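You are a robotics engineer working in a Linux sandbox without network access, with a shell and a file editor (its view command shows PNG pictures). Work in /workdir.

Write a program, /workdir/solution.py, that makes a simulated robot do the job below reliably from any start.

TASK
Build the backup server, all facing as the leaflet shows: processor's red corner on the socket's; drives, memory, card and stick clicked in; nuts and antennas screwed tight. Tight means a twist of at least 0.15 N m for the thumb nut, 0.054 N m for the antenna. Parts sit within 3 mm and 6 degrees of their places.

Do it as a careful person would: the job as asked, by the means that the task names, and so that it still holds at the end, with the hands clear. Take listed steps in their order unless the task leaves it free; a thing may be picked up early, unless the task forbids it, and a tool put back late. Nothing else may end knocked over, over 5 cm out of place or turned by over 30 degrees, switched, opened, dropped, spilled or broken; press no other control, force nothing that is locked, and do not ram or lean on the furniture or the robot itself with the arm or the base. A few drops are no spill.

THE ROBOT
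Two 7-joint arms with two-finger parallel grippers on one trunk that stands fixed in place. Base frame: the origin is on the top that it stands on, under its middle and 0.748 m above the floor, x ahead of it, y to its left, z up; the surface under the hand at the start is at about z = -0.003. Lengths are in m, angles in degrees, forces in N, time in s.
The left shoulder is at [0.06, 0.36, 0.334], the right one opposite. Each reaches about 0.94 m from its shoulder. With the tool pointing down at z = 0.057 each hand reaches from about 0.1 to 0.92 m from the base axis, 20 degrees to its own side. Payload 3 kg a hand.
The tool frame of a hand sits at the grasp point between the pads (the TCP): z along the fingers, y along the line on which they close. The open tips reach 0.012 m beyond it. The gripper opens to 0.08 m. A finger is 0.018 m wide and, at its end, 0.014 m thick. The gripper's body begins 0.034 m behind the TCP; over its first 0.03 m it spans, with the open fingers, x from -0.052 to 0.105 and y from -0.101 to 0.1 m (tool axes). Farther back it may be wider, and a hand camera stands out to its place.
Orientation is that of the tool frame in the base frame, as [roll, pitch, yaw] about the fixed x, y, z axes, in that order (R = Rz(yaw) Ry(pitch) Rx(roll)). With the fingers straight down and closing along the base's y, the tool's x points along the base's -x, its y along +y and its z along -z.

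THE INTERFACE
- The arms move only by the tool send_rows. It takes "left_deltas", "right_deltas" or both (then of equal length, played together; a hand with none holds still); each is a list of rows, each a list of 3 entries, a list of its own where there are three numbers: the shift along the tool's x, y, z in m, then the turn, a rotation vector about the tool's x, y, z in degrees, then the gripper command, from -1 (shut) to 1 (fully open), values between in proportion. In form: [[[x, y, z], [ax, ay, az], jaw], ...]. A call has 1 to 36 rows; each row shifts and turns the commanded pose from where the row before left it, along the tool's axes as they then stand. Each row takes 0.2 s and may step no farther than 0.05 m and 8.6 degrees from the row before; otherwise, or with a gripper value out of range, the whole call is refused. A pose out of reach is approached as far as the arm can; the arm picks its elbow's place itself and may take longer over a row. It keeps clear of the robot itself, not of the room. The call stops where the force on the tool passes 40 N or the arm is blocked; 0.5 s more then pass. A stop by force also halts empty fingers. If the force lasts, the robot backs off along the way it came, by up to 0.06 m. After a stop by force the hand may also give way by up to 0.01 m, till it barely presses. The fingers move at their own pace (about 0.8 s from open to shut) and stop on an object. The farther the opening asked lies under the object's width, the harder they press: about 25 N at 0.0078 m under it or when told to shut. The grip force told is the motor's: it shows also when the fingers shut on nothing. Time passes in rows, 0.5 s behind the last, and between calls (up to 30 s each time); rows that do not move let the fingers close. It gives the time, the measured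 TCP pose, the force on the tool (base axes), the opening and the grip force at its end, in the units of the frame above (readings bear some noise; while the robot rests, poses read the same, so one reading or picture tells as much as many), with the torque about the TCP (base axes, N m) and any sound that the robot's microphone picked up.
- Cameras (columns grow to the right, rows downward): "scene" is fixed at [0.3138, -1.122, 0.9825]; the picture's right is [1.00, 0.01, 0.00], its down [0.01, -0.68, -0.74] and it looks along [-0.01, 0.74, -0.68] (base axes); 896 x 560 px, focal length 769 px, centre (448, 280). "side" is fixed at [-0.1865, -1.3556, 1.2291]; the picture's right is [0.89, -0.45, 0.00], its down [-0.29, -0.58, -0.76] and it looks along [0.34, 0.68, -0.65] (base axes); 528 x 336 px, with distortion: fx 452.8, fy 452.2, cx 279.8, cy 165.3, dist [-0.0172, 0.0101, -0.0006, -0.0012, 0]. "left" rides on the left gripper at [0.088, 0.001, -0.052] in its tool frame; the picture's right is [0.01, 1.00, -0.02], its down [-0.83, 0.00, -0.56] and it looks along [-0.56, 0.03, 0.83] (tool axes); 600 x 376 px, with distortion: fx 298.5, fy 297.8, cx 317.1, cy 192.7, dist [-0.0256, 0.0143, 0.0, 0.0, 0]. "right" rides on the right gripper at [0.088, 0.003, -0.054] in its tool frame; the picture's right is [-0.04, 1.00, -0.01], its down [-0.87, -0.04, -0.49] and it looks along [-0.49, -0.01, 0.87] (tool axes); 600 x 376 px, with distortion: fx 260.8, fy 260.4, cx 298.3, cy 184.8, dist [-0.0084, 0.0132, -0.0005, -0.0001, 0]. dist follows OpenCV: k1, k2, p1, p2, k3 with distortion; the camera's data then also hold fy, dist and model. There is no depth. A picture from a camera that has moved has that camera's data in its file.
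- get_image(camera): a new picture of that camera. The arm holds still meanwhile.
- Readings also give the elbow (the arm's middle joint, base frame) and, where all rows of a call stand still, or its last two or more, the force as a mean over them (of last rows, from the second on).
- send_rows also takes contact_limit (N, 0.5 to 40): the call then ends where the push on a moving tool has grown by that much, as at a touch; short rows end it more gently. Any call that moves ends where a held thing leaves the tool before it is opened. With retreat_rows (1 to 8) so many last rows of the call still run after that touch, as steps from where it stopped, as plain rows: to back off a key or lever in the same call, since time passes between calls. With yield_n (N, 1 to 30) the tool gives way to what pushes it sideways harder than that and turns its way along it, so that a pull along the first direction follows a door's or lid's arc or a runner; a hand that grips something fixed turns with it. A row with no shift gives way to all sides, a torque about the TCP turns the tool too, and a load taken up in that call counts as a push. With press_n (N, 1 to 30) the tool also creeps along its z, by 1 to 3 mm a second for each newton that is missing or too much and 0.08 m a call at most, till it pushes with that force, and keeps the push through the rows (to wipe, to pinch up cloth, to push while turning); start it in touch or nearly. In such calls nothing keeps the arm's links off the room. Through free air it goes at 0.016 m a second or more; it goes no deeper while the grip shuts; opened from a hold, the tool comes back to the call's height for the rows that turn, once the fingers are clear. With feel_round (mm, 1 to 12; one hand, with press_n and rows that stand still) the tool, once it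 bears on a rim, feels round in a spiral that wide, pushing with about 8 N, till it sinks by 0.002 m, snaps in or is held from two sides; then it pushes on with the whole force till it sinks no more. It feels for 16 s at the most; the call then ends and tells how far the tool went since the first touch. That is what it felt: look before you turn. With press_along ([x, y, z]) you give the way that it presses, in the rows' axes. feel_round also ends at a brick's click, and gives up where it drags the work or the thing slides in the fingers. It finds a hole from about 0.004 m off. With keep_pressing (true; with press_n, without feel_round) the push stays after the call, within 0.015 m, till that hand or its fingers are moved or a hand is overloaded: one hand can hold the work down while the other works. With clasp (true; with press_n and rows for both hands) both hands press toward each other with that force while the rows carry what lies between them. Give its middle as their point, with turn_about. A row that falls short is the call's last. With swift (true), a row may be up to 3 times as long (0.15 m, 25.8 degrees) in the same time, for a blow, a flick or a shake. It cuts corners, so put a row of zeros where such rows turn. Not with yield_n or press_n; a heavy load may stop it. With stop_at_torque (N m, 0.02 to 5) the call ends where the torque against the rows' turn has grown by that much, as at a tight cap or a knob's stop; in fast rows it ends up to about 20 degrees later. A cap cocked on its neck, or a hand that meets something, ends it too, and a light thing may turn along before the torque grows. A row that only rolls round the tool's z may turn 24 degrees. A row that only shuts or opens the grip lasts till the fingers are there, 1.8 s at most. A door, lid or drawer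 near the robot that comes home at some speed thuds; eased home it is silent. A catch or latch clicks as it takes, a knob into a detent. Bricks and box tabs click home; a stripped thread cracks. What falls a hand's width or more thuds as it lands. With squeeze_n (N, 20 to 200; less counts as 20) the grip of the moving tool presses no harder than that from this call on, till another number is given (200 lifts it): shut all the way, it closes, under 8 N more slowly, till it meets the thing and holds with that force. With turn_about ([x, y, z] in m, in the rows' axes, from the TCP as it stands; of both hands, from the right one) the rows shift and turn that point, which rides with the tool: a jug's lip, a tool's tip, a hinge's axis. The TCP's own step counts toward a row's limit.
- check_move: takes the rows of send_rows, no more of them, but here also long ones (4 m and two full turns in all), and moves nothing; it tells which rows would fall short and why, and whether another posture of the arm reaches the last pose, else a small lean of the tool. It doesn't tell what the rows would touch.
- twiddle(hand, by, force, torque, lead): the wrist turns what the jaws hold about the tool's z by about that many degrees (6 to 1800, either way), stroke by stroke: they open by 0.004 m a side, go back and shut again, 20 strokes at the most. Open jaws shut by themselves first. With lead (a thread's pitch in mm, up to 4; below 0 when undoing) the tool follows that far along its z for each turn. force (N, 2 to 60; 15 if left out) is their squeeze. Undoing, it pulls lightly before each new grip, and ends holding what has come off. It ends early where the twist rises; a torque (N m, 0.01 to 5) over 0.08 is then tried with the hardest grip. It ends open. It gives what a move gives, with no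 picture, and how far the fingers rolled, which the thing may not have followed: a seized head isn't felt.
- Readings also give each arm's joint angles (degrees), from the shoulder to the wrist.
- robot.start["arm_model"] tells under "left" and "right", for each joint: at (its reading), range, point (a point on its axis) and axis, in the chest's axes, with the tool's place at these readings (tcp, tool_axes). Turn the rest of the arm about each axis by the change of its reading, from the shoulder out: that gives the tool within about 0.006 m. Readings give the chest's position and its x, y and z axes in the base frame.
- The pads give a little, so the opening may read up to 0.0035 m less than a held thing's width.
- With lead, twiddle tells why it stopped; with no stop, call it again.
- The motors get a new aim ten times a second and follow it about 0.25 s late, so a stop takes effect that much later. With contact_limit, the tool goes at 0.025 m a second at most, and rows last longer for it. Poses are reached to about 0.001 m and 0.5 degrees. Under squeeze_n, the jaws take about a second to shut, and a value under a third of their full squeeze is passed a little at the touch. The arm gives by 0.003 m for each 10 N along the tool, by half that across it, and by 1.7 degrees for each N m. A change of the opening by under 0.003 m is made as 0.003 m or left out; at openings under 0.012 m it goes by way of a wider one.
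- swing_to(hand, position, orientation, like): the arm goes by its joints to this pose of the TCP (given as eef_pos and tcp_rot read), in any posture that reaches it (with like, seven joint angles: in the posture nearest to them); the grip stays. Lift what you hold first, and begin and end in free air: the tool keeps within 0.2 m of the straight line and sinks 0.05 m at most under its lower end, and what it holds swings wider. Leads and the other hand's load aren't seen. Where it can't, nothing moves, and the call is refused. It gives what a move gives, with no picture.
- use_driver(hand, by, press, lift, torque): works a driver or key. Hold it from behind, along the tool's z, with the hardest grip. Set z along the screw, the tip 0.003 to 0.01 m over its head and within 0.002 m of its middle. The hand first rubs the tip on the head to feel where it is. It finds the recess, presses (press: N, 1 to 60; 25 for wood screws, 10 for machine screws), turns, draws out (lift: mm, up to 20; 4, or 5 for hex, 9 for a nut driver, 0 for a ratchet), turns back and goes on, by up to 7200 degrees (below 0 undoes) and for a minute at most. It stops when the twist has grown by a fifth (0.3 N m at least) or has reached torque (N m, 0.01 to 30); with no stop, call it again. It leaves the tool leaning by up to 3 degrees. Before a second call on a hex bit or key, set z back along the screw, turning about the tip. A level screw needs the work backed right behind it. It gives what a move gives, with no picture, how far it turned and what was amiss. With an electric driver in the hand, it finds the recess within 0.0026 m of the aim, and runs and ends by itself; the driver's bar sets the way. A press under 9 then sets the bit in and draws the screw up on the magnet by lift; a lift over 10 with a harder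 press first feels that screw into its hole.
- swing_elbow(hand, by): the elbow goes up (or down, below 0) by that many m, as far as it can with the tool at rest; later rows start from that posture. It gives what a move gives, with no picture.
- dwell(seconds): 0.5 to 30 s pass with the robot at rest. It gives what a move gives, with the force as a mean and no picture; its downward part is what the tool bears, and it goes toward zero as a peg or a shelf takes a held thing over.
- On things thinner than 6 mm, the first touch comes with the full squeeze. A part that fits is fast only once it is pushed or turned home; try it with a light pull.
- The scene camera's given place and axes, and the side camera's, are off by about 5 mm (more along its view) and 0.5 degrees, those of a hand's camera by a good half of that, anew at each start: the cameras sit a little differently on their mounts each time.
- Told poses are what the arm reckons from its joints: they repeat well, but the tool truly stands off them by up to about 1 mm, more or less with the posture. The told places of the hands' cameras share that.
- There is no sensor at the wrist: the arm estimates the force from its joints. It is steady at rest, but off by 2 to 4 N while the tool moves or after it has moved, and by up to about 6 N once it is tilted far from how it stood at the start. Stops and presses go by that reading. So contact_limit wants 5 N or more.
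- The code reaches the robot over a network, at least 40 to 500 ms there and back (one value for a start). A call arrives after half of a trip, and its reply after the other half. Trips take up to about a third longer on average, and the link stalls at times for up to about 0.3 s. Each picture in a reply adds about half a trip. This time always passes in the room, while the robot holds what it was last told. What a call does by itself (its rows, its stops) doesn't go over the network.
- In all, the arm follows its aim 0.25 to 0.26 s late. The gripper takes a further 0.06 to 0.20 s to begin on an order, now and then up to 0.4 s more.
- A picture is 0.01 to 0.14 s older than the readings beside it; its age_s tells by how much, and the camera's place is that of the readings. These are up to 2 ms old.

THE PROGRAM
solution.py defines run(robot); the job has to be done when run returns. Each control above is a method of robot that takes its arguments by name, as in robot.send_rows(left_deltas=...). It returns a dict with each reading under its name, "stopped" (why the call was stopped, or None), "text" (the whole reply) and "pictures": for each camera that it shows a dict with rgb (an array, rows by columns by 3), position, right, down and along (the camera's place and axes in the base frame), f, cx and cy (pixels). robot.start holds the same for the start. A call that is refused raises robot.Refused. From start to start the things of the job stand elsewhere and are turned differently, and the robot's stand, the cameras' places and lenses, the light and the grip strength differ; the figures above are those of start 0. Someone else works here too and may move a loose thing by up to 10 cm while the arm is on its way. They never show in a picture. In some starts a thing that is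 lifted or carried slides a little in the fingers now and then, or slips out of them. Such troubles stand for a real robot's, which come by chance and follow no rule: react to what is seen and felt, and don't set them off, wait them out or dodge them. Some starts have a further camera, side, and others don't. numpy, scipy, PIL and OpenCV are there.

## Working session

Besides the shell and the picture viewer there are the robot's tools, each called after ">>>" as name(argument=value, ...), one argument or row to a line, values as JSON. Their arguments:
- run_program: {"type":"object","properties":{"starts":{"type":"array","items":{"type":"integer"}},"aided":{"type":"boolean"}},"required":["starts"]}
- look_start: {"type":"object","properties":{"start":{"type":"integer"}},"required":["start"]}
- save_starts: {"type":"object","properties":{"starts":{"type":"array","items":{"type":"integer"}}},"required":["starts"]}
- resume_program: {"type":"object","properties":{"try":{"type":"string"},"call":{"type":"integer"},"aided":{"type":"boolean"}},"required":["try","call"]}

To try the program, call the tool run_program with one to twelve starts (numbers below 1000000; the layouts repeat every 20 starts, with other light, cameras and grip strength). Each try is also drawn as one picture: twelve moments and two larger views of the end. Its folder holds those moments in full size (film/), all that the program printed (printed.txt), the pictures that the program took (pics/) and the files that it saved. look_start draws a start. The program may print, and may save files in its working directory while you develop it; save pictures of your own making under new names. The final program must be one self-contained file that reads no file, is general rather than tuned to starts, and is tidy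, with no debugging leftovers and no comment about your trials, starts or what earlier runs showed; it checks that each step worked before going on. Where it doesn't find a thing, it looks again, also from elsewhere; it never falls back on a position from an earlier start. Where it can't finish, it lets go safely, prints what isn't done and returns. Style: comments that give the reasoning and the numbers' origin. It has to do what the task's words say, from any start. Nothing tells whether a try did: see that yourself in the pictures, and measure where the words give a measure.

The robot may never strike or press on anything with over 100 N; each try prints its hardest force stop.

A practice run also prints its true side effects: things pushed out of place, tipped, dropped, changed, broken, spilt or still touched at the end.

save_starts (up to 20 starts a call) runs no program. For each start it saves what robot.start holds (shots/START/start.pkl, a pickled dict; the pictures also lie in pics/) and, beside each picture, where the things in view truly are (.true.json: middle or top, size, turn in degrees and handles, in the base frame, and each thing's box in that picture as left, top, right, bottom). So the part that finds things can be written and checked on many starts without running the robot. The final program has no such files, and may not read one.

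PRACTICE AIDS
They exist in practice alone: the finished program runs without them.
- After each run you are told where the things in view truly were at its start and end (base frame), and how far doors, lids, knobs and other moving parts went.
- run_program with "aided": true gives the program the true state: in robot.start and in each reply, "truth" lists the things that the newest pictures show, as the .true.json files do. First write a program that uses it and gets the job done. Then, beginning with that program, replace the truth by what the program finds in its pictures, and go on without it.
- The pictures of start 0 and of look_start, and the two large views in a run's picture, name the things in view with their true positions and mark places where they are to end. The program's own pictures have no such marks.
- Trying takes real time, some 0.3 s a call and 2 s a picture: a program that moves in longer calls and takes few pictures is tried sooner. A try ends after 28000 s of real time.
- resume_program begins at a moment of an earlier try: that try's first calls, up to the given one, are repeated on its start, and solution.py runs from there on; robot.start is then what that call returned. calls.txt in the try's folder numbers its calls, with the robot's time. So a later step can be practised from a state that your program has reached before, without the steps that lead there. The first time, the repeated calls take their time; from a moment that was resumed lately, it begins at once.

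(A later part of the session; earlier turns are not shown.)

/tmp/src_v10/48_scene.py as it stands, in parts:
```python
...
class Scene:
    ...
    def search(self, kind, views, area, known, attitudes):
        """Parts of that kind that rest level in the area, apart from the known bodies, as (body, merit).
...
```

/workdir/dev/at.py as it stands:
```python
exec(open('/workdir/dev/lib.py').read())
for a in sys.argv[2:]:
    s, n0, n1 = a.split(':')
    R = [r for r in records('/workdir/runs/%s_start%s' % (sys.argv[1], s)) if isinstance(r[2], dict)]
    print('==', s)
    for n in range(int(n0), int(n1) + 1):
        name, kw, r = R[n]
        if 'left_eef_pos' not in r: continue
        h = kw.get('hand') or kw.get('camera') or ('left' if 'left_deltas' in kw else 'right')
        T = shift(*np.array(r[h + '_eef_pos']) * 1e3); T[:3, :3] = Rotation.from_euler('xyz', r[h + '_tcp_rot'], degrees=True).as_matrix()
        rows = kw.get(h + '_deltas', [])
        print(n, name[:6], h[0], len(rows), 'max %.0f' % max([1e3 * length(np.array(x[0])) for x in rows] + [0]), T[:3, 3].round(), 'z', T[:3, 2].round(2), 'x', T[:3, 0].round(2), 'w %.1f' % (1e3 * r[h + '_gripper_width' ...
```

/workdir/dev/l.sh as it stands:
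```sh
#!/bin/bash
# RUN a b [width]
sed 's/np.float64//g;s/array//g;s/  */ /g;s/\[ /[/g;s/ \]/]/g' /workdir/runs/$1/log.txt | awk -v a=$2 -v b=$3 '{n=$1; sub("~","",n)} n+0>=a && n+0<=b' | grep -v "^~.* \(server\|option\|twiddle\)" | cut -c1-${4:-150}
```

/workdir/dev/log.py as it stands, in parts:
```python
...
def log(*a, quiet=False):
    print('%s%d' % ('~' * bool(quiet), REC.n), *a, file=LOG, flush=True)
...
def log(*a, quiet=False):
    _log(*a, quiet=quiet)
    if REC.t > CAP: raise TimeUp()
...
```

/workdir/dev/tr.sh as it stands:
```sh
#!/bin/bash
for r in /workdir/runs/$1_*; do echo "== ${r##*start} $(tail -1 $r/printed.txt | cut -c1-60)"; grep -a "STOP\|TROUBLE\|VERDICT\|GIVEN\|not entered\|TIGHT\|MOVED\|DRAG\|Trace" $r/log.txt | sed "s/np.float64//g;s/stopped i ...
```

>>> run_program(
  starts=[202,210,216,203,206,208,211,213,215,218],
  aided=true,
)

```text
start 202: the program ran to its end; ended at 2891 s after 1591 calls; force stops 2, the hardest at 109 N; side effects: none; picture: runs/041_start202/film.png
truly, at the start (base frame, m): backup server middle [0.259, 0.06, 0.037], turned 0.0 degrees; coin cell middle [0.286, 0.266, 0.015], turned 3.0 degrees; processor middle [0.336, 0.231, 0.017], turned 1.0 degrees; heat sink middle [0.398, 0.361, 0.019], turned -89.0 degrees; cooling fan middle [0.484, 0.362, 0.012], turned -89.0 degrees; hard drive middle [0.237, -0.266, 0.054], turned -2.0 degrees; hard drive middle [0.285, -0.267, 0.054], turned -2.0 degrees; hard drive middle [0.333, -0.269, 0.054], turned -2.0 degrees; hard drive middle [0.381, -0.271, 0.054], turned -2.0 degrees; memory module middle [0.284, 0.374, 0.021], turned 87.0 degrees; memory module middle [0.329, 0.365, 0.021], turned 90.0 degrees; network card middle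 [0.236, -0.386, 0.029], turned 178.0 degrees; boot stick middle [0.321, -0.385, 0.031], turned 72.0 degrees; thumb nut middle [0.41, 0.219, 0.014], turned -160.0 degrees; antenna middle [0.428, -0.282, 0.054], turned 101.0 degrees; thumb nut middle [0.475, 0.151, 0.006], turned -122.0 degrees
truly, at the end (base frame, m): backup server middle [0.256, 0.058, 0.037], turned 1.0 degrees; coin cell middle [0.245, 0.011, 0.028], turned 1.0 degrees; processor middle [0.177, 0.022, 0.023], turned 1.0 degrees; heat sink middle [0.177, 0.021, 0.039], turned -179.0 degrees; cooling fan middle [0.176, 0.021, 0.058], turned -179.0 degrees; hard drive middle [0.288, 0.055, 0.066], turned 1.0 degrees; hard drive middle [0.315, 0.055, 0.066], turned 1.0 degrees; hard drive middle [0.342, 0.056, 0.066], turned 1.0 degrees; hard drive middle [0.369, 0.056, 0.066], turned 1.0 degrees; memory module middle [0.175, 0.108, 0.034], turned 1.0 degrees; memory module middle [0.176, 0.079, 0.034], turned -179.0 degrees; network card middle [0.245, 0.096, 0.041], turned 1.0 degrees; boot stick middle [0.33, -0.004, 0.044], turned -179.0 degrees; thumb nut middle [0.211, 0.022, 0.072], turned -29.0 degrees; antenna middle [0.289, 0.124, 0.075], turned 156.0 degrees; thumb nut middle [0.142, 0.021, 0.071], turned 112.0 degrees
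The server is built.

start 210: the program ran to its end; ended at 1489 s after 875 calls; force stops 0; side effects: none; picture: runs/041_start210/film.png
truly, at the start (base frame, m): backup server middle [0.291, -0.074, 0.041], turned -31.0 degrees; coin cell middle [0.276, 0.212, 0.017], turned 174.0 degrees; processor middle [0.33, 0.177, 0.019], turned 161.0 degrees; heat sink middle [0.407, 0.311, 0.021], turned -94.0 degrees; cooling fan middle [0.501, 0.305, 0.013], turned -94.0 degrees; hard drive middle [0.213, -0.31, 0.059], turned 0.0 degrees; hard drive middle [0.285, -0.302, 0.059], turned -4.0 degrees; hard drive middle [0.316, -0.302, 0.059], turned -4.0 degrees; hard drive middle [0.389, -0.309, 0.059], turned -4.0 degrees; memory module middle [0.285, 0.324, 0.023], turned 79.0 degrees; memory module middle [0.333, 0.31, 0.023], turned 82.0 degrees; network card middle [0.228, -0.429, 0.032], turned 176.0 degrees; boot stick middle [0.277, -0.445, 0.034], turned -100.0 degrees; thumb nut middle [0.411, 0.149, 0.015], turned 119.0 degrees; antenna middle [0.445, -0.336, 0.059], turned -77.0 degrees; thumb nut middle [0.511, 0.155, 0.015], turned 83.0 degrees
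truly, at the end (base frame, m): backup server middle [0.29, -0.073, 0.041], turned -32.0 degrees; coin cell middle [0.252, -0.11, 0.031], turned 149.0 degrees; processor middle [0.197, -0.059, 0.025], turned -31.0 degrees; heat sink middle [0.196, -0.06, 0.043], turned -32.0 degrees; cooling fan middle [0.197, -0.06, 0.064], turned -32.0 degrees; hard drive middle [0.318, -0.095, 0.073], turned -32.0 degrees; hard drive middle [0.343, -0.11, 0.073], turned -32.0 degrees; hard drive middle [0.368, -0.126, 0.073], turned -32.0 degrees; hard drive middle [0.393, -0.141, 0.073], turned -32.0 degrees; memory module middle [0.246, 0.021, 0.037], turned -31.0 degrees; memory module middle [0.229, -0.006, 0.037], turned -32.0 degrees; network card middle [0.302, -0.031, 0.045], turned -31.0 degrees; boot stick middle [0.322, -0.173, 0.048], turned -33.0 degrees; thumb nut middle [0.228, -0.079, 0.078], turned -156.0 degrees; antenna middle [0.359, -0.032, 0.082], turned 90.0 degrees; thumb nut middle [0.164, -0.04, 0.078], turned -13.0 degrees
The server is built.

start 216: the program ran to its end; ended at 1891 s after 1019 calls; force stops 1, the hardest at 40 N; side effects: none; picture: runs/041_start216/film.png
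truly, at the start (base frame, m): backup server middle [0.268, -0.037, 0.03], turned -11.0 degrees; coin cell middle [0.286, 0.222, 0.009], turned -173.0 degrees; processor middle [0.325, 0.184, 0.01], turned -5.0 degrees; heat sink middle [0.398, 0.308, 0.012], turned -95.0 degrees; cooling fan middle [0.483, 0.301, 0.005], turned -95.0 degrees; hard drive middle [0.224, -0.301, 0.047], turned -5.0 degrees; hard drive middle [0.272, -0.304, 0.047], turned -5.0 degrees; hard drive middle [0.301, -0.299, 0.047], turned -7.0 degrees; hard drive middle [0.352, -0.293, 0.047], turned -2.0 degrees; memory module middle [0.258, 0.333, 0.014], turned 72.0 degrees; memory module middle [0.343, 0.312, 0.014], turned 82.0 degrees; boot stick middle [0.305, -0.421, 0.024], turned 90.0 degrees; thumb nut middle [0.39, 0.147, 0.007], turned -104.0 degrees; antenna middle [0.415, -0.329, 0.047], turned -77.0 degrees; thumb nut middle [0.501, 0.172, 0.007], turned 66.0 degrees; antenna middle [0.431, -0.413, 0.047], turned 175.0 degrees
truly, at the end (base frame, m): backup server middle [0.265, -0.035, 0.03], turned -12.0 degrees; coin cell middle [0.244, -0.078, 0.021], turned 169.0 degrees; processor middle [0.181, -0.051, 0.016], turned -12.0 degrees; heat sink middle [0.18, -0.052, 0.032], turned -12.0 degrees; cooling fan middle [0.181, -0.052, 0.051], turned 168.0 degrees; hard drive middle [0.296, -0.045, 0.059], turned -12.0 degrees; hard drive middle [0.323, -0.051, 0.059], turned -12.0 degrees; hard drive middle [0.349, -0.056, 0.059], turned -12.0 degrees; hard drive middle [0.375, -0.062, 0.059], turned -12.0 degrees; memory module middle [0.199, 0.033, 0.027], turned -12.0 degrees; memory module middle [0.193, 0.005, 0.027], turned -12.0 degrees; network card middle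 [0.263, 0.005, 0.034], turned -13.0 degrees; boot stick middle [0.323, -0.111, 0.036], turned 168.0 degrees; thumb nut middle [0.214, -0.059, 0.065], turned -60.0 degrees; antenna middle [0.313, 0.022, 0.068], turned 148.0 degrees; thumb nut middle [0.147, -0.044, 0.064], turned -169.0 degrees
The server is built.

start 203: the program ran to its end; ended at 2264 s after 1073 calls; force stops 0; side effects: none; picture: runs/041_start203/film.png
truly, at the start (base frame, m): backup server middle [0.297, -0.071, 0.03], turned -26.0 degrees; coin cell middle [0.222, 0.245, 0.009], turned 176.0 degrees; processor middle [0.299, 0.206, 0.01], turned 173.0 degrees; heat sink middle [0.357, 0.335, 0.012], turned -89.0 degrees; cooling fan middle [0.444, 0.336, 0.005], turned -89.0 degrees; hard drive middle [0.241, -0.289, 0.047], turned 0.0 degrees; hard drive middle [0.289, -0.289, 0.047], turned 0.0 degrees; hard drive middle [0.337, -0.289, 0.047], turned 0.0 degrees; hard drive middle [0.385, -0.289, 0.047], turned 0.0 degrees; memory module middle [0.246, 0.323, 0.014], turned 90.0 degrees; memory module middle [0.292, 0.349, 0.014], turned 95.0 degrees; network card middle [0.244, -0.409, 0.022], turned -180.0 degrees; boot stick middle [0.322, -0.41, 0.024], turned -112.0 degrees; thumb nut middle [0.441, 0.151, -0.001], turned 116.0 degrees; antenna middle [0.458, -0.298, 0.047], turned -68.0 degrees; thumb nut middle [0.375, 0.189, 0.007], turned 172.0 degrees
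truly, at the end (base frame, m): backup server middle [0.295, -0.068, 0.03], turned -27.0 degrees; coin cell middle [0.263, -0.105, 0.021], turned 153.0 degrees; processor middle [0.208, -0.062, 0.016], turned -27.0 degrees; heat sink middle [0.208, -0.063, 0.032], turned -28.0 degrees; cooling fan middle [0.207, -0.062, 0.051], turned -28.0 degrees; hard drive middle [0.322, -0.087, 0.06], turned -27.0 degrees; hard drive middle [0.346, -0.099, 0.06], turned -27.0 degrees; hard drive middle [0.37, -0.112, 0.06], turned -28.0 degrees; hard drive middle [0.394, -0.124, 0.06], turned -28.0 degrees; memory module middle [0.248, 0.015, 0.027], turned -28.0 degrees; memory module middle [0.234, -0.011, 0.028], turned -28.0 degrees; network card middle [0.303, -0.029, 0.035], turned -28.0 degrees; boot stick middle [0.331, -0.158, 0.037], turned 152.0 degrees; thumb nut middle [0.177, -0.046, 0.064], turned -10.0 degrees; antenna middle [0.356, -0.026, 0.068], turned -162.0 degrees; thumb nut middle [0.238, -0.078, 0.065], turned -2.0 degrees
The server is built.

start 206: the program ran to its end; ended at 1998 s after 1162 calls; force stops 0; side effects: none; picture: runs/041_start206/film.png
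truly, at the start (base frame, m): backup server middle [0.297, 0.071, 0.04], turned 152.0 degrees; coin cell middle [0.235, 0.314, 0.017], turned -14.0 degrees; processor middle [0.31, 0.268, 0.018], turned -11.0 degrees; heat sink middle [0.391, 0.401, 0.021], turned -95.0 degrees; cooling fan middle [0.483, 0.393, 0.012], turned -95.0 degrees; hard drive middle [0.22, -0.206, 0.058], turned -2.0 degrees; hard drive middle [0.254, -0.209, 0.058], turned -5.0 degrees; hard drive middle [0.288, -0.21, 0.058], turned -6.0 degrees; hard drive middle [0.378, -0.204, 0.058], turned -6.0 degrees; memory module middle [0.259, 0.419, 0.023], turned 85.0 degrees; memory module middle [0.291, 0.418, 0.023], turned 87.0 degrees; network card middle [0.194, -0.332, 0.031], turned 175.0 degrees; boot stick middle [0.25, -0.336, 0.033], turned 82.0 degrees; thumb nut middle [0.35, 0.224, 0.015], turned -136.0 degrees; antenna middle [0.431, -0.235, 0.058], turned -85.0 degrees; thumb nut middle [0.44, 0.226, 0.015], turned 21.0 degrees
truly, at the end (base frame, m): backup server middle [0.296, 0.071, 0.04], turned 153.0 degrees; coin cell middle [0.331, 0.111, 0.03], turned -29.0 degrees; processor middle [0.389, 0.065, 0.024], turned 153.0 degrees; heat sink middle [0.39, 0.066, 0.042], turned -27.0 degrees; cooling fan middle [0.389, 0.066, 0.062], turned -27.0 degrees; hard drive middle [0.19, 0.13, 0.071], turned 153.0 degrees; hard drive middle [0.216, 0.117, 0.071], turned 153.0 degrees; hard drive middle [0.267, 0.091, 0.071], turned 153.0 degrees; hard drive middle [0.242, 0.104, 0.071], turned 153.0 degrees; memory module middle [0.347, -0.017, 0.036], turned -27.0 degrees; memory module middle [0.361, 0.011, 0.036], turned -27.0 degrees; network card middle [0.287, 0.03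, 0.045], turned 153.0 degrees; boot stick middle [0.258, 0.167, 0.047], turned -26.0 degrees; thumb nut middle [0.356, 0.082, 0.076], turned -9.0 degrees; antenna middle [0.159, 0.064, 0.08], turned 83.0 degrees; thumb nut middle [0.422, 0.049, 0.076], turned 159.0 degrees
The server is built.

start 208: the program ran to its end; ended at 1843 s after 950 calls; force stops 0; side effects: none; picture: runs/041_start208/film.png
truly, at the start (base frame, m): backup server middle [0.305, -0.149, 0.039], turned 178.0 degrees; processor middle [0.288, 0.094, 0.017], turned -5.0 degrees; heat sink middle [0.363, 0.229, 0.02], turned -92.0 degrees; cooling fan middle [0.457, 0.226, 0.011], turned -92.0 degrees; hard drive middle [0.253, -0.388, 0.057], turned 1.0 degrees; hard drive middle [0.289, -0.394, 0.057], turned 0.0 degrees; hard drive middle [0.357, -0.385, 0.057], turned 1.0 degrees; hard drive middle [0.409, -0.384, 0.057], turned 1.0 degrees; memory module middle [0.209, 0.238, 0.022], turned 73.0 degrees; memory module middle [0.28, 0.237, 0.022], turned -92.0 degrees; network card middle [0.27, -0.514, 0.03], turned -172.0 degrees; boot stick middle [0.326, -0.499, 0.032], turned 96.0 degrees; thumb nut middle [0.345, 0.107, 0.014], turned -53.0 degrees; antenna middle [0.485, -0.419, 0.057], turned -2.0 degrees; thumb nut middle [0.449, 0.066, 0.014], turned -34.0 degrees; antenna middle [0.49, -0.487, 0.057], turned -179.0 degrees
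truly, at the end (base frame, m): backup server middle [0.304, -0.149, 0.039], turned 178.0 degrees; coin cell middle [0.319, -0.097, 0.029], turned -2.0 degrees; processor middle [0.391, -0.114, 0.024], turned 178.0 degrees; heat sink middle [0.392, -0.114, 0.041], turned 179.0 degrees; cooling fan middle [0.393, -0.113, 0.062], turned 178.0 degrees; hard drive middle [0.269, -0.144, 0.071], turned 178.0 degrees; hard drive middle [0.239, -0.143, 0.071], turned 178.0 degrees; hard drive middle [0.21, -0.142, 0.071], turned 178.0 degrees; hard drive middle [0.181, -0.141, 0.071], turned 178.0 degrees; memory module middle [0.389, -0.208, 0.036], turned -2.0 degrees; memory module middle [0.39, -0.177, 0.035], turned 178.0 degrees; network card middle [0.314, -0.191, 0.044], turned 178.0 degrees; boot stick middle [0.227, -0.077, 0.047], turned 179.0 degrees; thumb nut middle [0.354, -0.113, 0.077], turned 65.0 degrees; antenna middle [0.264, -0.219, 0.081], turned 176.0 degrees; thumb nut middle [0.43, -0.115, 0.076], turned -149.0 degrees
The server is built.

start 211: the program ran to its end; ended at 2053 s after 1071 calls; force stops 0; side effects: none; picture: runs/041_start211/film.png
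truly, at the start (base frame, m): backup server middle [0.279, -0.097, 0.033], turned -26.0 degrees; processor middle [0.221, 0.136, 0.014], turned -163.0 degrees; heat sink middle [0.262, 0.269, 0.016], turned -80.0 degrees; cooling fan middle [0.345, 0.283, 0.008], turned -80.0 degrees; hard drive middle [0.203, -0.362, 0.049], turned 3.0 degrees; hard drive middle [0.244, -0.362, 0.049], turned 7.0 degrees; hard drive middle [0.317, -0.35, 0.049], turned 6.0 degrees; hard drive middle [0.384, -0.341, 0.049], turned 10.0 degrees; memory module middle [0.119, 0.245, 0.018], turned 88.0 degrees; memory module middle [0.198, 0.261, 0.018], turned 103.0 degrees; network card middle [0.24, -0.476, 0.025], turned -174.0 degrees; boot stick middle [0.314, -0.457, 0.027], turned -84.0 degrees; thumb nut middle [0.28, 0.148, 0.01], turned -75.0 degrees; antenna middle [0.418, -0.359, 0.049], turned 155.0 degrees; thumb nut middle [0.291, 0.109, 0.01], turned 148.0 degrees; antenna middle [0.443, -0.431, 0.049], turned -174.0 degrees
truly, at the end (base frame, m): backup server middle [0.277, -0.096, 0.033], turned -26.0 degrees; processor middle [0.193, -0.093, 0.019], turned -26.0 degrees; heat sink middle [0.193, -0.093, 0.035], turned -26.0 degrees; cooling fan middle [0.192, -0.093, 0.053], turned 154.0 degrees; hard drive middle [0.304, -0.113, 0.062], turned -26.0 degrees; hard drive middle [0.328, -0.124, 0.062], turned -26.0 degrees; hard drive middle [0.351, -0.135, 0.062], turned -26.0 degrees; hard drive middle [0.375, -0.147, 0.062], turned -25.0 degrees; memory module middle [0.229, -0.017, 0.03], turned 155.0 degrees; memory module middle [0.217, -0.042, 0.03], turned 154.0 degrees; network card middle [0.284, -0.058, 0.037], turned -26.0 degrees; boot stick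 middle [0.315, -0.182, 0.04], turned -25.0 degrees; thumb nut middle [0.223, -0.107, 0.067], turned 27.0 degrees; antenna middle [0.335, -0.053, 0.07], turned -44.0 degrees; thumb nut middle [0.162, -0.078, 0.066], turned 11.0 degrees; antenna middle [0.402, -0.085, 0.07], turned -13.0 degrees
The server is built.

start 213: the program ran to its end; ended at 1910 s after 973 calls; force stops 0; side effects: none; picture: runs/041_start213/film.png
truly, at the start (base frame, m): backup server middle [0.317, -0.136, 0.04], turned -148.0 degrees; processor middle [0.294, 0.099, 0.019], turned -168.0 degrees; heat sink middle [0.332, 0.247, 0.021], turned -80.0 degrees; cooling fan middle [0.422, 0.264, 0.013], turned -80.0 degrees; hard drive middle [0.288, -0.379, 0.058], turned 7.0 degrees; hard drive middle [0.339, -0.374, 0.058], turned 7.0 degrees; hard drive middle [0.389, -0.368, 0.058], turned 7.0 degrees; hard drive middle [0.457, -0.358, 0.058], turned 7.0 degrees; memory module middle [0.208, 0.231, 0.023], turned 100.0 degrees; memory module middle [0.232, 0.239, 0.023], turned 90.0 degrees; network card middle [0.306, -0.506, 0.031], turned -173.0 degrees; boot stick middle [0.364, -0.519, 0.033], turned -70.0 degrees; thumb nut middle [0.422, 0.093, 0.015], turned 9.0 degrees; antenna middle [0.518, -0.363, 0.058], turned -173.0 degrees; thumb nut middle [0.463, 0.15, 0.015], turned -8.0 degrees; antenna middle [0.528, -0.455, 0.058], turned -174.0 degrees
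truly, at the end (base frame, m): backup server middle [0.317, -0.135, 0.04], turned -148.0 degrees; coin cell middle [0.301, -0.086, 0.03], turned 33.0 degrees; processor middle [0.369, -0.059, 0.025], turned -148.0 degrees; heat sink middle [0.369, -0.058, 0.042], turned -147.0 degrees; cooling fan middle [0.37, -0.057, 0.062], turned -148.0 degrees; hard drive middle [0.286, -0.15, 0.071], turned -148.0 degrees; hard drive middle [0.262, -0.166, 0.071], turned -148.0 degrees; hard drive middle [0.238, -0.181, 0.071], turned -147.0 degrees; hard drive middle [0.213, -0.196, 0.071], turned -148.0 degrees; memory module middle [0.419, -0.136, 0.037], turned 32.0 degrees; memory module middle [0.402, -0.11, 0.036], turned 32.0 degrees; network card middle [0.349, -0.164, 0.044], turned -148.0 degrees; boot stick middle [0.216, -0.12, 0.046], turned 31.0 degrees; thumb nut middle [0.338, -0.078, 0.077], turned -131.0 degrees; antenna middle [0.324, -0.214, 0.08], turned 27.0 degrees; thumb nut middle [0.401, -0.039, 0.076], turned -29.0 degrees
The server is built.

start 215: the program ran to its end; ended at 2296 s after 1133 calls; force stops 1, the hardest at 40 N; side effects: none; picture: runs/041_start215/film.png
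truly, at the start (base frame, m): backup server middle [0.303, 0.013, 0.033], turned 173.0 degrees; coin cell middle [0.289, 0.189, 0.012], turned -17.0 degrees; processor middle [0.347, 0.173, 0.013], turned 0.0 degrees; heat sink middle [0.416, 0.299, 0.015], turned -93.0 degrees; cooling fan middle [0.504, 0.295, 0.008], turned -93.0 degrees; hard drive middle [0.236, -0.318, 0.051], turned -4.0 degrees; hard drive middle [0.277, -0.32, 0.051], turned 12.0 degrees; hard drive middle [0.349, -0.317, 0.051], turned -3.0 degrees; hard drive middle [0.412, -0.322, 0.051], turned -2.0 degrees; memory module middle [0.29, 0.31, 0.017], turned 88.0 degrees; memory module middle [0.323, 0.295, 0.017], turned 103.0 degrees; network card middle [0.263, -0.427, 0.025], turned 163.0 degrees; boot stick middle [0.339, -0.432, 0.027], turned 81.0 degrees; thumb nut middle [0.393, 0.148, 0.01], turned -178.0 degrees; antenna middle [0.453, -0.309, 0.051], turned -45.0 degrees; thumb nut middle [0.466, 0.168, 0.01], turned 172.0 degrees
truly, at the end (base frame, m): backup server middle [0.303, 0.014, 0.033], turned 173.0 degrees; coin cell middle [0.32, 0.06, 0.024], turned -7.0 degrees; processor middle [0.388, 0.039, 0.019], turned 173.0 degrees; heat sink middle [0.388, 0.039, 0.035], turned -7.0 degrees; cooling fan middle [0.387, 0.039, 0.055], turned -7.0 degrees; hard drive middle [0.27, 0.022, 0.063], turned 173.0 degrees; hard drive middle [0.243, 0.025, 0.063], turned 173.0 degrees; hard drive middle [0.216, 0.028, 0.063], turned 173.0 degrees; hard drive middle [0.189, 0.031, 0.063], turned 174.0 degrees; memory module middle [0.377, -0.048, 0.03], turned -6.0 degrees; memory module middle [0.38, -0.019, 0.03], turned -7.0 degrees; network card middle [0.309, -0.026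, 0.038], turned 174.0 degrees; boot stick middle [0.237, 0.087, 0.04], turned -7.0 degrees; thumb nut middle [0.352, 0.043, 0.068], turned -35.0 degrees; antenna middle [0.26, -0.048, 0.072], turned -155.0 degrees; thumb nut middle [0.422, 0.035, 0.068], turned -72.0 degrees
The server is built.

start 218: the program ran to its end; ended at 2123 s after 1194 calls; force stops 1, the hardest at 40 N; side effects: none; picture: runs/041_start218/film.png
truly, at the start (base frame, m): backup server middle [0.333, -0.064, 0.031], turned -178.0 degrees; coin cell middle [0.242, 0.204, 0.009], turned -5.0 degrees; processor middle [0.323, 0.163, 0.011], turned -161.0 degrees; heat sink middle [0.381, 0.297, 0.013], turned -90.0 degrees; cooling fan middle [0.469, 0.298, 0.005], turned -90.0 degrees; hard drive middle [0.243, -0.333, 0.048], turned 1.0 degrees; hard drive middle [0.308, -0.323, 0.048], turned 1.0 degrees; hard drive middle [0.357, -0.323, 0.048], turned 0.0 degrees; hard drive middle [0.383, -0.335, 0.048], turned -5.0 degrees; memory module middle [0.241, 0.277, 0.015], turned 96.0 degrees; memory module middle [0.294, 0.31, 0.015], turned 93.0 degrees; network card middle [0.263, -0.445, 0.023], turned -180.0 degrees; boot stick middle [0.344, -0.444, 0.025], turned 113.0 degrees; thumb nut middle [0.461, 0.156, 0.007], turned 138.0 degrees; antenna middle [0.476, -0.308, 0.048], turned -85.0 degrees; thumb nut middle [0.402, 0.11, 0.0], turned 59.0 degrees
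truly, at the end (base frame, m): backup server middle [0.333, -0.062, 0.031], turned -177.0 degrees; coin cell middle [0.343, -0.013, 0.022], turned 3.0 degrees; processor middle [0.412, -0.023, 0.017], turned -177.0 degrees; heat sink middle [0.412, -0.023, 0.033], turned -177.0 degrees; cooling fan middle [0.413, -0.022, 0.052], turned -177.0 degrees; hard drive middle [0.3, -0.06, 0.061], turned -177.0 degrees; hard drive middle [0.273, -0.061, 0.061], turned -177.0 degrees; hard drive middle [0.246, -0.063, 0.061], turned -177.0 degrees; hard drive middle [0.219, -0.064, 0.061], turned -177.0 degrees; memory module middle [0.417, -0.11, 0.029], turned 3.0 degrees; memory module middle [0.415, -0.081, 0.028], turned 3.0 degrees; network card middle [0.346, -0.1, 0.036], turned -177.0 degrees; boot stick middle [0.256, -0.002, 0.037], turned 3.0 degrees; thumb nut middle [0.447, -0.021, 0.065], turned 18.0 degrees; antenna middle [0.302, -0.13, 0.07], turned -177.0 degrees; thumb nut middle [0.377, -0.025, 0.066], turned -132.0 degrees
The server is built.
```

```bash
cd /workdir; bash dev/tr.sh 041 14
```

```text
== 202 The server is built.
214 not entered [0.3 1. 0.1] [0.2 1.2 0.2] [-0.4 -0.3 0.1] [ 0.3 1.4 -0.5] [-0. 0. 3.1] y-2 t3
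260 STOP 2 (right hand): passed its limit at 76 N None [179. 78. 39.]
317 TROUBLE no hand gets it to its seat
367 TROUBLE the hand fell short
448 not entered [ 0.5 -0.9 -0. ] [ 0.4 -0.7 0.4] [ 0.5 -0.7 -0.2] [ 0.3 -0.6 0.5] [-0.1 0.2 0.9] y-1 t1
516 not entered [ 0. -0.7 -0.2] [ 0. -0.8 -0.2] [ 0.1 -1. -0.2] [ 0.2 -0.8 -0.3] [-0.2 0.2 0.7] y-1 t1
519 STOP 25 (right hand): passed its limit at 109 N (the readings are from after t None [ 371. -135. 114.]
553 not entered [ 0. -0.8 -0.3] [ 0.1 -0.6 -0.5] [-0. -1.1 -0.4] [ 0.1 -0.8 -0.5] [0.3 0.4 1.3] y-1 t2
621 not entered [ 0.4 -0.9 -0.5] [ 0.4 -0.7 -0.8] [ 0.5 -1. -0.5] [ 0.5 -0.7 -0.7] [0.3 0.1 1.2] y-2 t2
625 TROUBLE it does not enter its seat
635 MOVED network card [-24.8 -0.5 35.4] y3 t90
695 TROUBLE the fingers do not get round it
== 203 The server is built.
331 STOP 4 (left hand): the held thing left the tool; None [374. 189. 125.]
833 STOP 4 (right hand): the held thing left the tool; thud [ 330. -158. 168.]
896 not entered [-0. 0.2 3. ] [-0.3 0.2 3.2] [ 0.2 -0.1 3. ] [0.2 1.1 2.8] [ 0.2 1.8 -2.2] y0 t4
== 206 The server is built.
233 not entered [ 0.1 0.1 -1.1] [ 0. -0.1 -1.3] [ 0. 0.1 -1.1] [ 0.3 0.1 -1.6] [ 0.4 -0.1 0.2] y-3 t0
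301 not entered [-0. -0.3 0.8] [0. 0.4 0.7] [0.1 0.4 0.6] [0.2 0.5 0.7] [-0.4 -0.7 1.1] y-2 t3
306 TROUBLE it does not enter its seat
323 MOVED memory module [ 0.7 14.2 -13.5] y-2 t90
967 TROUBLE the hand fell short
== 208 The server is built.
== 210 The server is built.
== 211 The server is built.
135 TROUBLE it is not home
244 TROUBLE it is not home
== 213 The server is built.
132 TROUBLE it is not home
== 215 The server is built.
156 STOP 17 (right hand): the held thing left the tool; thud [361. 151. 180.]
284 STOP 4 (left hand): the held thing left the tool; None [ 264. -428. 133.]
828 STOP 7 (right hand): the held thing left the tool; thud [237. 87. 140.]
888 TROUBLE no hand gets it to its seat
939 TROUBLE no hand gets it to its seat
953 STOP 5 (left hand): passed its limit at 40 N None [472. 390. 6.]
== 216 The server is built.
279 MOVED heat sink [-50.1 34.9 0.5] y3 t0
582 STOP 1 (left hand): passed its limit at 40 N None [149. -45. 72.]
921 STOP 7 (left hand): the held thing left the tool; thud [ 303. -292. 243.]
== 218 The server is built.
178 STOP 5 (right hand): passed its limit at 40 N None [ 417. -114. 45.]
182 not entered [-0.3 1.4 0.3] [-0.4 0.6 0.6] [-0.3 0.6 0.4] [0.5 1.2 0.4] [-0.1 -2.4 0.8] y2 t13
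183 STOP 5 (right hand): the held thing left the tool; None [ 416. -113. 131.]
311 STOP 23 (right hand): the held thing left the tool; thud [ 368. -202. 196.]
455 STOP 4 (left hand): the held thing left the tool; None [381. 297. 99.]
512 TROUBLE it is not home
797 STOP 4 (right hand): the held thing left the tool; None [ 476. -309. 171.]
935 TROUBLE the hand fell short
```

```bash
cd /workdir && f() { bash dev/l.sh 041_start$1 $2 $3 130 | grep -v " pre \|broadside\|TROUBLE stopped"; }; f 202 165 525; python3 dev/at.py 041 202:258:260 202:516:521 | cut -c1-140 | sed 's/  */ /g'
```

```text
~167 pushed 12 ((0.8), 16) ((0.8), 17) ((0.4), 20) [-2.2 -6.1] [0. 0.6 0.4 0. -0.1 -0.] snap lean 0
170 == memory module [329. 366. 21.] 275s
~178 located 2 [-0.8 -0. 0.1 -0. -0. 0.2] 0.75 0.27 0 [-0.1 -0.3 0.3] y0 t0 
~183 width 65.1 65.0 41.0 [0.2 0.8 -0.8]
~186 held 0.79 0.79 [-0.5 1.4 0.3 1.9 0.3 -0.] [-0.1 1.2 0.9] y0 t0
~188 held 0.78 0.79 [-0.8 1.3 0.2 1.6 0.2 -0.2] [-0.3 0.5 0.9] y0 t0
214 not entered [0.3 1. 0.1] [0.2 1.2 0.2] [-0.4 -0.3 0.1] [0.3 1.4 -0.5] [-0. 0. 3.1] y-2 t3
216 held 0.33 0.73 [-0.8 0.2 2.7 -0.6 0.3 -0.5] [-0.1 0.4 3.3] y-2 t3
~218 held 0.78 0.78 [-0.4 -0.8 -1. -0.1 0.3 -0.5] [-0.1 -1.4 -0.7] y-2 t2
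256 entered 19 [0. -0.2 0.5] [0.1 -0.2 0.4] [0.8 -2.4 -4.7]
260 STOP stopped in row 2 (right hand): the force on the tool passed its limit at 76 N (the readings are from after the None [179.
269 seated [-0.1 0.3 0.6] 0.3 0.44 true [-0.2 -17. -10.8] y1 t67
269 == memory module None 436s
290 found memory module 0.61 (([-1. , 0.61]), ([177.7, 49.9, 15.3, -65.1, -0.3, 0.3]), '[0.4 -0.2 0.2] y1 t67')
298 to table ((46, (4.6)), 65, 3, ([0. , -13.8, 15.4, -90.7, 90.7, 52.4]))
304 located 2 [-0.2 -0.6 -0.1 0.7 0.1 0.1] 0.65 0.4 64 [0.5 0.6 0.3] y1 t67 
~309 width 64.0 65.0 40.9 [-0.6 -0.5 -1.3]
312 open place [440. -120. -1.]
317 TROUBLE no hand gets it to its seat
320 == memory module [440. -119. -0.] 576s
~322 untwist 120 [13. 14. 22. 145. -79. 32. -44.] [8. -20. 30. 149. -27. 40. -92.]
323 pick (10, (8.4)) right w 30 lean 0 [0. -10.9 15.4 0. 127.3 127.3]
329 located 2 [-0.1 0. 0. -0.1 -0.1 0.1] 0.77 0.27 90 [0.8 -0.5 -0.4] y1 t90 
~334 width 29.3 30.5 41.0 [0.6 1.2 -0.1]
338 meeting 65 [0. 0. 33.4 119.3 119.3 -15.7] [379.4 -0.6 311.1 -37.5 2.1 0.6]
345 offered 2 [1.1 0. -0.2 -1.3 -0. -0.1] 0.65 [-0.9 -0.2 -0.6] y0 t37
~349 width 64.4 65.0 41.0 [-0.3 -1.9 -1.2]
~355 held 0.73 0.74 [-0.2 -1. -1. -0.5 -0.2 -0.2] [0. -0.8 -0.7] y-1 t2
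~357 held 0.74 0.74 [0.3 -0.8 -1.3 -0.7 -0.4 -0.3] [0.1 -0.8 -0.7] y-1 t2
367 TROUBLE the hand fell short
369 == memory module [179. 81. 58.] 669s
~371 held 0.74 0.75 [0. -1.3 -1.1 -2.3 -0.2 -0.2] [0.1 -1.1 -0.9] y-1 t0
~373 held 0.68 0.71 [0.1 -1.5 -0.8 -2.8 -0.3 -0.3] [0.1 -0.9 0.1] y0 t1
379 entered 3 [-0.2 -0. -1.4] [-0.2 0.2 -1.2] [-0. -0.9 -1.9]
391 pushed 12 ((2.0), 20) ((1.5), 22) ((1.4), 24) [-0.6 3.9] [-0. 0.1 1.4 -0.3 0. 0.2] snap lean 15
394 == network card [234. -386. 30.] 705s
394 option (366, (5.6)) right w 5 lean 50 along 8
399 option (376, (7.3)) right w 5 lean 50 along 16
~410 located 3 [-0.2 1.3 -1.3 -0. -0. 0.1] 0.54 0.27 0 [0.3 0.4 0.6] y0 t1 [0.0, -0.29]
~416 width 4.3 5.2 40.7 [0.7 0.9 1.7]
448 not entered [0.5 -0.9 -0.] [0.4 -0.7 0.4] [0.5 -0.7 -0.2] [0.3 -0.6 0.5] [-0.1 0.2 0.9] y-1 t1
516 not entered [0. -0.7 -0.2] [0. -0.8 -0.2] [0.1 -1. -0.2] [0.2 -0.8 -0.3] [-0.2 0.2 0.7] y-1 t1
516 open place [370. -120. 23.]
519 STOP stopped in row 25 (right hand): the force on the tool passed its limit at 109 N (the readings are from after t None [371.
521 == network card [248. 98. 65.] 965s
~523 untwist 50 [-77. 39. 84. 166. -44. 8. -44.] [57. -31. -29. 166. 31. 27. -87.]
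== 202
258 send_r r 2 max 1 [180. 78. 38.] z [-0. 0.01 -1. ] x [ 0.01 -1. -0.01] w 65.1 [-0. -4. 5.] [ 32 28 35 141 -48 22 18] 
259 send_r r 2 max 1 [180. 78. 38.] z [-0. 0.01 -1. ] x [ 0.01 -1. -0.01] w 65.1 [-0. -7. 13.] [ 31 28 35 141 -48 22 18] 
260 send_r r 2 max 1 [179. 78. 39.] z [-0. 0.01 -1. ] x [ 0.01 -1. -0.01] w 65.1 [ 1. 1. -2.] [ 32 28 35 141 -48 22 19] stopped
== 202
516 send_r r 6 max 1 [250. 115. 65.] z [ 0. -0.77 -0.64] x [ 0. -0.64 0.77] w 4.3 [-1. -1. 1.] [-76 -55 142 92 12 91 -29] stopped 
517 send_r r 36 max 9 [256. 109. 347.] z [-0.01 -0.74 -0.68] x [ 0.02 -0.68 0.73] w 4.3 [-1. 0. -1.] [-70 -30 134 86 -1 115 -32] 
518 send_r r 36 max 10 [ 370. -137. 336.] z [-0. 0.65 -0.76] x [ 0. -0.76 -0.65] w 4.3 [-0. -0. -0.] [-97 69 117 161 -36 43 -36] 
519 send_r r 27 max 10 [ 371. -135. 114.] z [ 0.02 0.53 -0.85] x [ 0.04 -0.85 -0.53] w 4.3 [-1. 4. 8.] [-62 34 69 164 -44 -1 -46] sto
520 send_r r 1 max 0 [ 371. -135. 114.] z [ 0.02 0.55 -0.83] x [ 0.02 -0.83 -0.55] w 4.3 [-0. -0. -1.] [-62 35 68 164 -44 -2 -46] 
521 send_r r 7 max 6 [ 371. -135. 153.] z [ 0.02 0.55 -0.84] x [ 0.02 -0.84 -0.55] w 4.3 [-0. -0. -1.] [-77 39 84 166 -44 8 -44] 
```

```bash
cd /workdir && cat > /tmp/o.py <<'E'
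import glob, re, collections, numpy as np, sys
out=[]
for f in sorted(glob.glob('/workdir/runs/0[34]*/log.txt')):
    if int(f.split('/')[-2][:3]) < 33: continue
    kind = None; opt=None
    for l in open(f, errors='replace'):
        l=l.replace('np.float64','')
        m = re.match(r'~?(\d+) == ([a-z ]+?) (\[|None)', l)
        if m: kind = m.group(2).split()[-1]; opt=None
        m=re.search(r'option \((\d+),.* w (\d+) lean (\d+) along (-?\d+)',l)
        if m: opt=tuple(map(int,m.groups()))
        if opt and ('entered' in l or 'TROUBLE' in l):
            res='NOT' if 'not entered' in l else 'T:'+l.split('TROUBLE')[1].strip()[-14:] if 'TROUBLE' in l else l.split('entered')[1].split()[0]
            if opt[0]>130: out.append((opt,kind,f.split('/')[-2].replace('_start',':'),res))
            opt=None
for o in sorted(out): print(*o, end='; ')
E
python3 /tmp/o.py; echo; grep -n "^def between_pads" -A12 src/55_grip.py; grep -n "^def grips_from_top" -A32 src/55_grip.py; grep -n "slot(" src/30_models.py | cut -c1-150;  f() { bash dev/l.sh 041_start$1 $2 $3 130 | grep -v " pre \|broadside\|TROUBLE stopped\|located\|width\|untwist"; }; f 211 115 136; f 211 215 245; f 213 115 133; f 218 490 513
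```

```text
(131, 7, 20, 0) stick 035:122 T:imit at 40 N (; (132, 7, 20, 0) stick 040:182 1; (135, 36, 10, 0) processor 035:134 T:it to its seat; (137, 7, 20, 0) stick 041:202 1; (142, 10, 0, 0) antenna 041:218 1; (143, 8, 15, 0) antenna 038:158 T:he tool (test); (143, 46, 5, 0) fan 038:151 T:t get round it; (146, 56, 5, 0) card 035:127 T:he tool (test); (147, 22, 15, 0) nut 038:155 1; (148, 56, 5, 0) drive 038:147 1; (148, 56, 5, 0) drive 040:187 12; (151, 4, 40, 0) cell 039:172 1; (154, 4, 40, 0) cell 040:192 1; (157, 8, 35, 0) stick 041:206 T:and fell short; (158, 10, 30, 0) antenna 039:168 1; (158, 10, 30, 0) antenna 041:208 1; (158, 56, 40, 0) card 033:89 1; (159, 8, 35, 0) stick 039:166 T:and fell short; (161, 56, 30, 0) card 040:189 1; (161, 56, 40, 0) card 039:169 2; (164, 10, 30, 0) antenna 035:133 T:he tool (test); (164, 10, 30, 0) antenna 041:213 1; (165, 4, 40, 0) cell 033:92 1; (168, 3, 20, -16) module 038:151 T:he tool (test); (168, 3, 20, -16) module 039:171 1; (169, 3, 20, -16) module 033:91 35; (169, 3, 20, -16) module 041:211 1; (171, 65, 10, 0) drive 038:144 1; (176, 5, 50, 0) card 041:218 T:commanded pose; (179, 10, 45, 0) antenna 039:168 2; (179, 10, 45, 0) antenna 041:208 1; (184, 6, 55, 0) card 035:130 T:he tool (test); (185, 6, 10, 0) card 041:208 1; (185, 6, 55, 0) card 041:210 1; (188, 6, 10, 0) card 039:168 2; (188, 6, 50, 0) card 033:81 3; (189, 6, 50, 0) card 039:161 2; (190, 6, 50, 0) card 040:181 3; (202, 5, 55, 0) card 033:83 1; (202, 5, 55, 0) card 039:163 1; (203, 5, 55, 0) card 038:143 T:he tool (test); (203, 5, 55, 0) card 041:203 1; (206, 6, 55, 0) card 040:190 1; (220, 5, 40, 0) drive 039:174 5; (254, 5, 15, 0) card 033:95 1; (255, 5, 15, 0) card 041:215 T:mmanded pose i; (255, 6, 15, 0) card 038:155 T:he tool (test); (258, 5, 15, 0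) card 041:215 1; (272, 5, 50, 0) card 038:145 T:he tool (test); (277, 5, 55, 0) card 033:96 T:and fell short; (279, 5, 50, 0) card 040:185 3; (283, 5, 55, 0) card 041:216 1; (290, 5, 50, 8) card 040:196 8; (290, 18, 5, 0) stick 041:206 2; (296, 5, 50, 0) card 039:176 3; (325, 5, 50, 8) card 038:144 T:he tool (test); (326, 18, 5, 0) stick 039:166 1; (329, 5, 50, 8) card 035:124 T:he tool (test); (330, 5, 50, 8) card 040:184 1; (370, 5, 50, 16) card 035:122 T:he tool (test); (372, 5, 50, 16) card 040:182 NOT; (373, 5, 50, 16) card 038:142 T:and fell short; (376, 5, 50, 16) card 041:202 NOT; 
52:def between_pads(hold, planned):
53-    """The hold once the pads have centred the part and laid it flat against them, as in the planned one."""
54-    off = inverse(hold) @ planned
55-    return hold @ inverse(shift(y=-off[1, 3]) @ turn(*np.degrees(np.cross(off[:3, 1], [0, 1, 0]))))
56-
57-
58-def grips_at(arms, part, base, headings, pitches, cost=0.0):
59-    """The grips that have the fingertips at `base`, a pose in the part's frame with z towards the hand."""
60-    body = part.body.at(np.eye(4))
61-    clear = apply(inverse(base), body.corners)[:, 2].max() + HOVER
62-    for heading, pitch in itertools.product(headings, pitches):
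63-        over_tips = TIP * np.cos(np.radians(pitch)) + 9 * abs(np.sin(np.radians(pitch)))
64-        tool = tool_pose((0, 0, over_tips), heading, pitch)
75:def grips_from_top(arms, part, seats, server):
76-    """The grips with which a part can go into one of the seats; at need higher up, or off a plate's middle."""
77-    kind, seated = part.kind, part.seat is not None
78-    plate = kind in (MEMORY, CARD, DRIVE)
79-    for more, along in itertools.product((0, 3, 7)[:2 + plate], (0, -8, 8, -16, 16) if plate else (0,)):
80-        headings = (0, 180) if along else range(0, 360, kind.headings)
81-        pitches = [0] if kind.tight and seated else range(-60, 61, 15 if kind.tight else 10 if along else 5)
82-        base = shift(along, 0, kind.tips * server.scale + more)
83-        cost = 150 * more / (kind.shape.high[2] - kind.tips) + 4 * abs(along)
84-        for grip, seat in itertools.product(grips_at(arms, part, base, headings, pitches, cost), seats):
85-            tool = server.pose @ seat @ grip.hold
86-            regrip = bool(kind.tight) and lean_of(tool) < 179       # the wrist screws only about its own axis
87-            folded = bool(kind.tight) * max(420 - length(grip.arm.wrist(tool)), 0)
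88-            yield replace(grip, seat=seat, cost=grip.cost + grip.arm.effort(tool) + 90 * regrip + 0.2 * folded)
89-
90-
91-def grips_from_above(arms, part):
92-    """The grips that pick a part up however it lies, some off its middle to leave the other hand room."""
93-    body = part.body
94-    round_one = part.kind is (NUT if abs(body.pose[2, 2]) > 0.7 else CELL)     # as seen from above
95-    spin = turn(z=bool(part.kind.tight) * np.degrees(np.arctan2(-body.pose[2, 0], body.pose[2, 1])))   # lays its x level
96-    for side, across in itertools.product(spin @ SIDES, range(0, 180, 30 if round_one else 90)):
97-        if (body.pose @ side)[2, 2] > 0.6:
98-            frame = shift(*body.shape.middle * body.scale) @ side @ turn(z=across)
99-            long, _, high = np.ptp(apply(inverse(frame), body.shape.corners), axis=0)
100-            depth = min(high * body.scale - 0.3, 20) - high * body.scale / 2
101-            for along in np.arange(-30, 31, 7.5):               # at 7.5 a pad still covers a round part's middle
102-                if abs(along) < 0.48 * long:
103-                    yield from grips_at(arms, part, frame @ shift(along, 0, -depth), (0, 180), range(-45, 46, 15),
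104-                                        0.5 * abs(along))
105-
106-
107-def rough_grips(arms, part):
25:def slot(place, outer, mouth, top, edges):
35:        pieces += slot(place, (77, 12), (68.6, 3.6), 29, 'tsb')
36:    pieces += slot(CARD_SLOT, (12, 63), (3.7, 54.7), 29, 'ts')
37:    pieces += slot(CELL_SLOT, (11.8, 29), (4.2, 21.2), 28, 'ts')
38:    pieces += slot(STICK_SLOT, (19, 11.4), (12.6, 5), 32, 'ts')
~126 entered 1 [0.3 1. -2.8]
~126 pushed 1 ((0.5), 5) [-0.7 -0.8] [-0. 0. 0.5 -0.1 -0.1 -0.] lean 0
~135 seated [-0.6 0.4 0.5] 0.2 0.46 true [0.4 0. -0.3] y0 t0
135 TROUBLE it is not home
~226 entered 1 [0.1 -0.7 -1.6]
~235 pushed 9 ((0.6), 32) ((0.5), 32) ((0.5), 32) [-1.5 -5.] [-2. -0.4 0.5 -0.2 0.3 0.2] lean 20
244 seated [0.6 -0. 1.4] 3.7 0.73 true [-0.7 -0.6 2.] y1 t4
244 TROUBLE it is not home
~122 entered 1 [-0. 0.4 -2.6]
~123 pushed 1 ((0.9), 11) [-2.5 3.3] [-0.1 0.1 0.9 -0.1 0.2 0.1] lean 10
132 seated [1. 0.4 2.9] 0.9 0.54 true [-0.8 1.3 1.2] y0 t0
132 TROUBLE it is not home
~494 held 0.84 0.84 [-0. -0.1 0. -0.2 -0. 0.1] [0.7 -0. 0.6] y0 t0
~496 held 0.84 0.84 [0.6 -0. 0.1 -0.3 -0. 0.2] [0.9 -0. 0.2] y0 t0
~498 entered 1 [0.3 0. -4.2]
503 pushed 4 ((27.6), 2) ((27.6), 3) ((27.6), 6) [0.9 0.7] [0.1 -0.7 27.6 0. -0.2 0.2] lean 0
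512 seated [0.7 0.6 27.9] 0.2 0.84 true [1.2 0.2 29.2] y0 t0
512 TROUBLE it is not home
```

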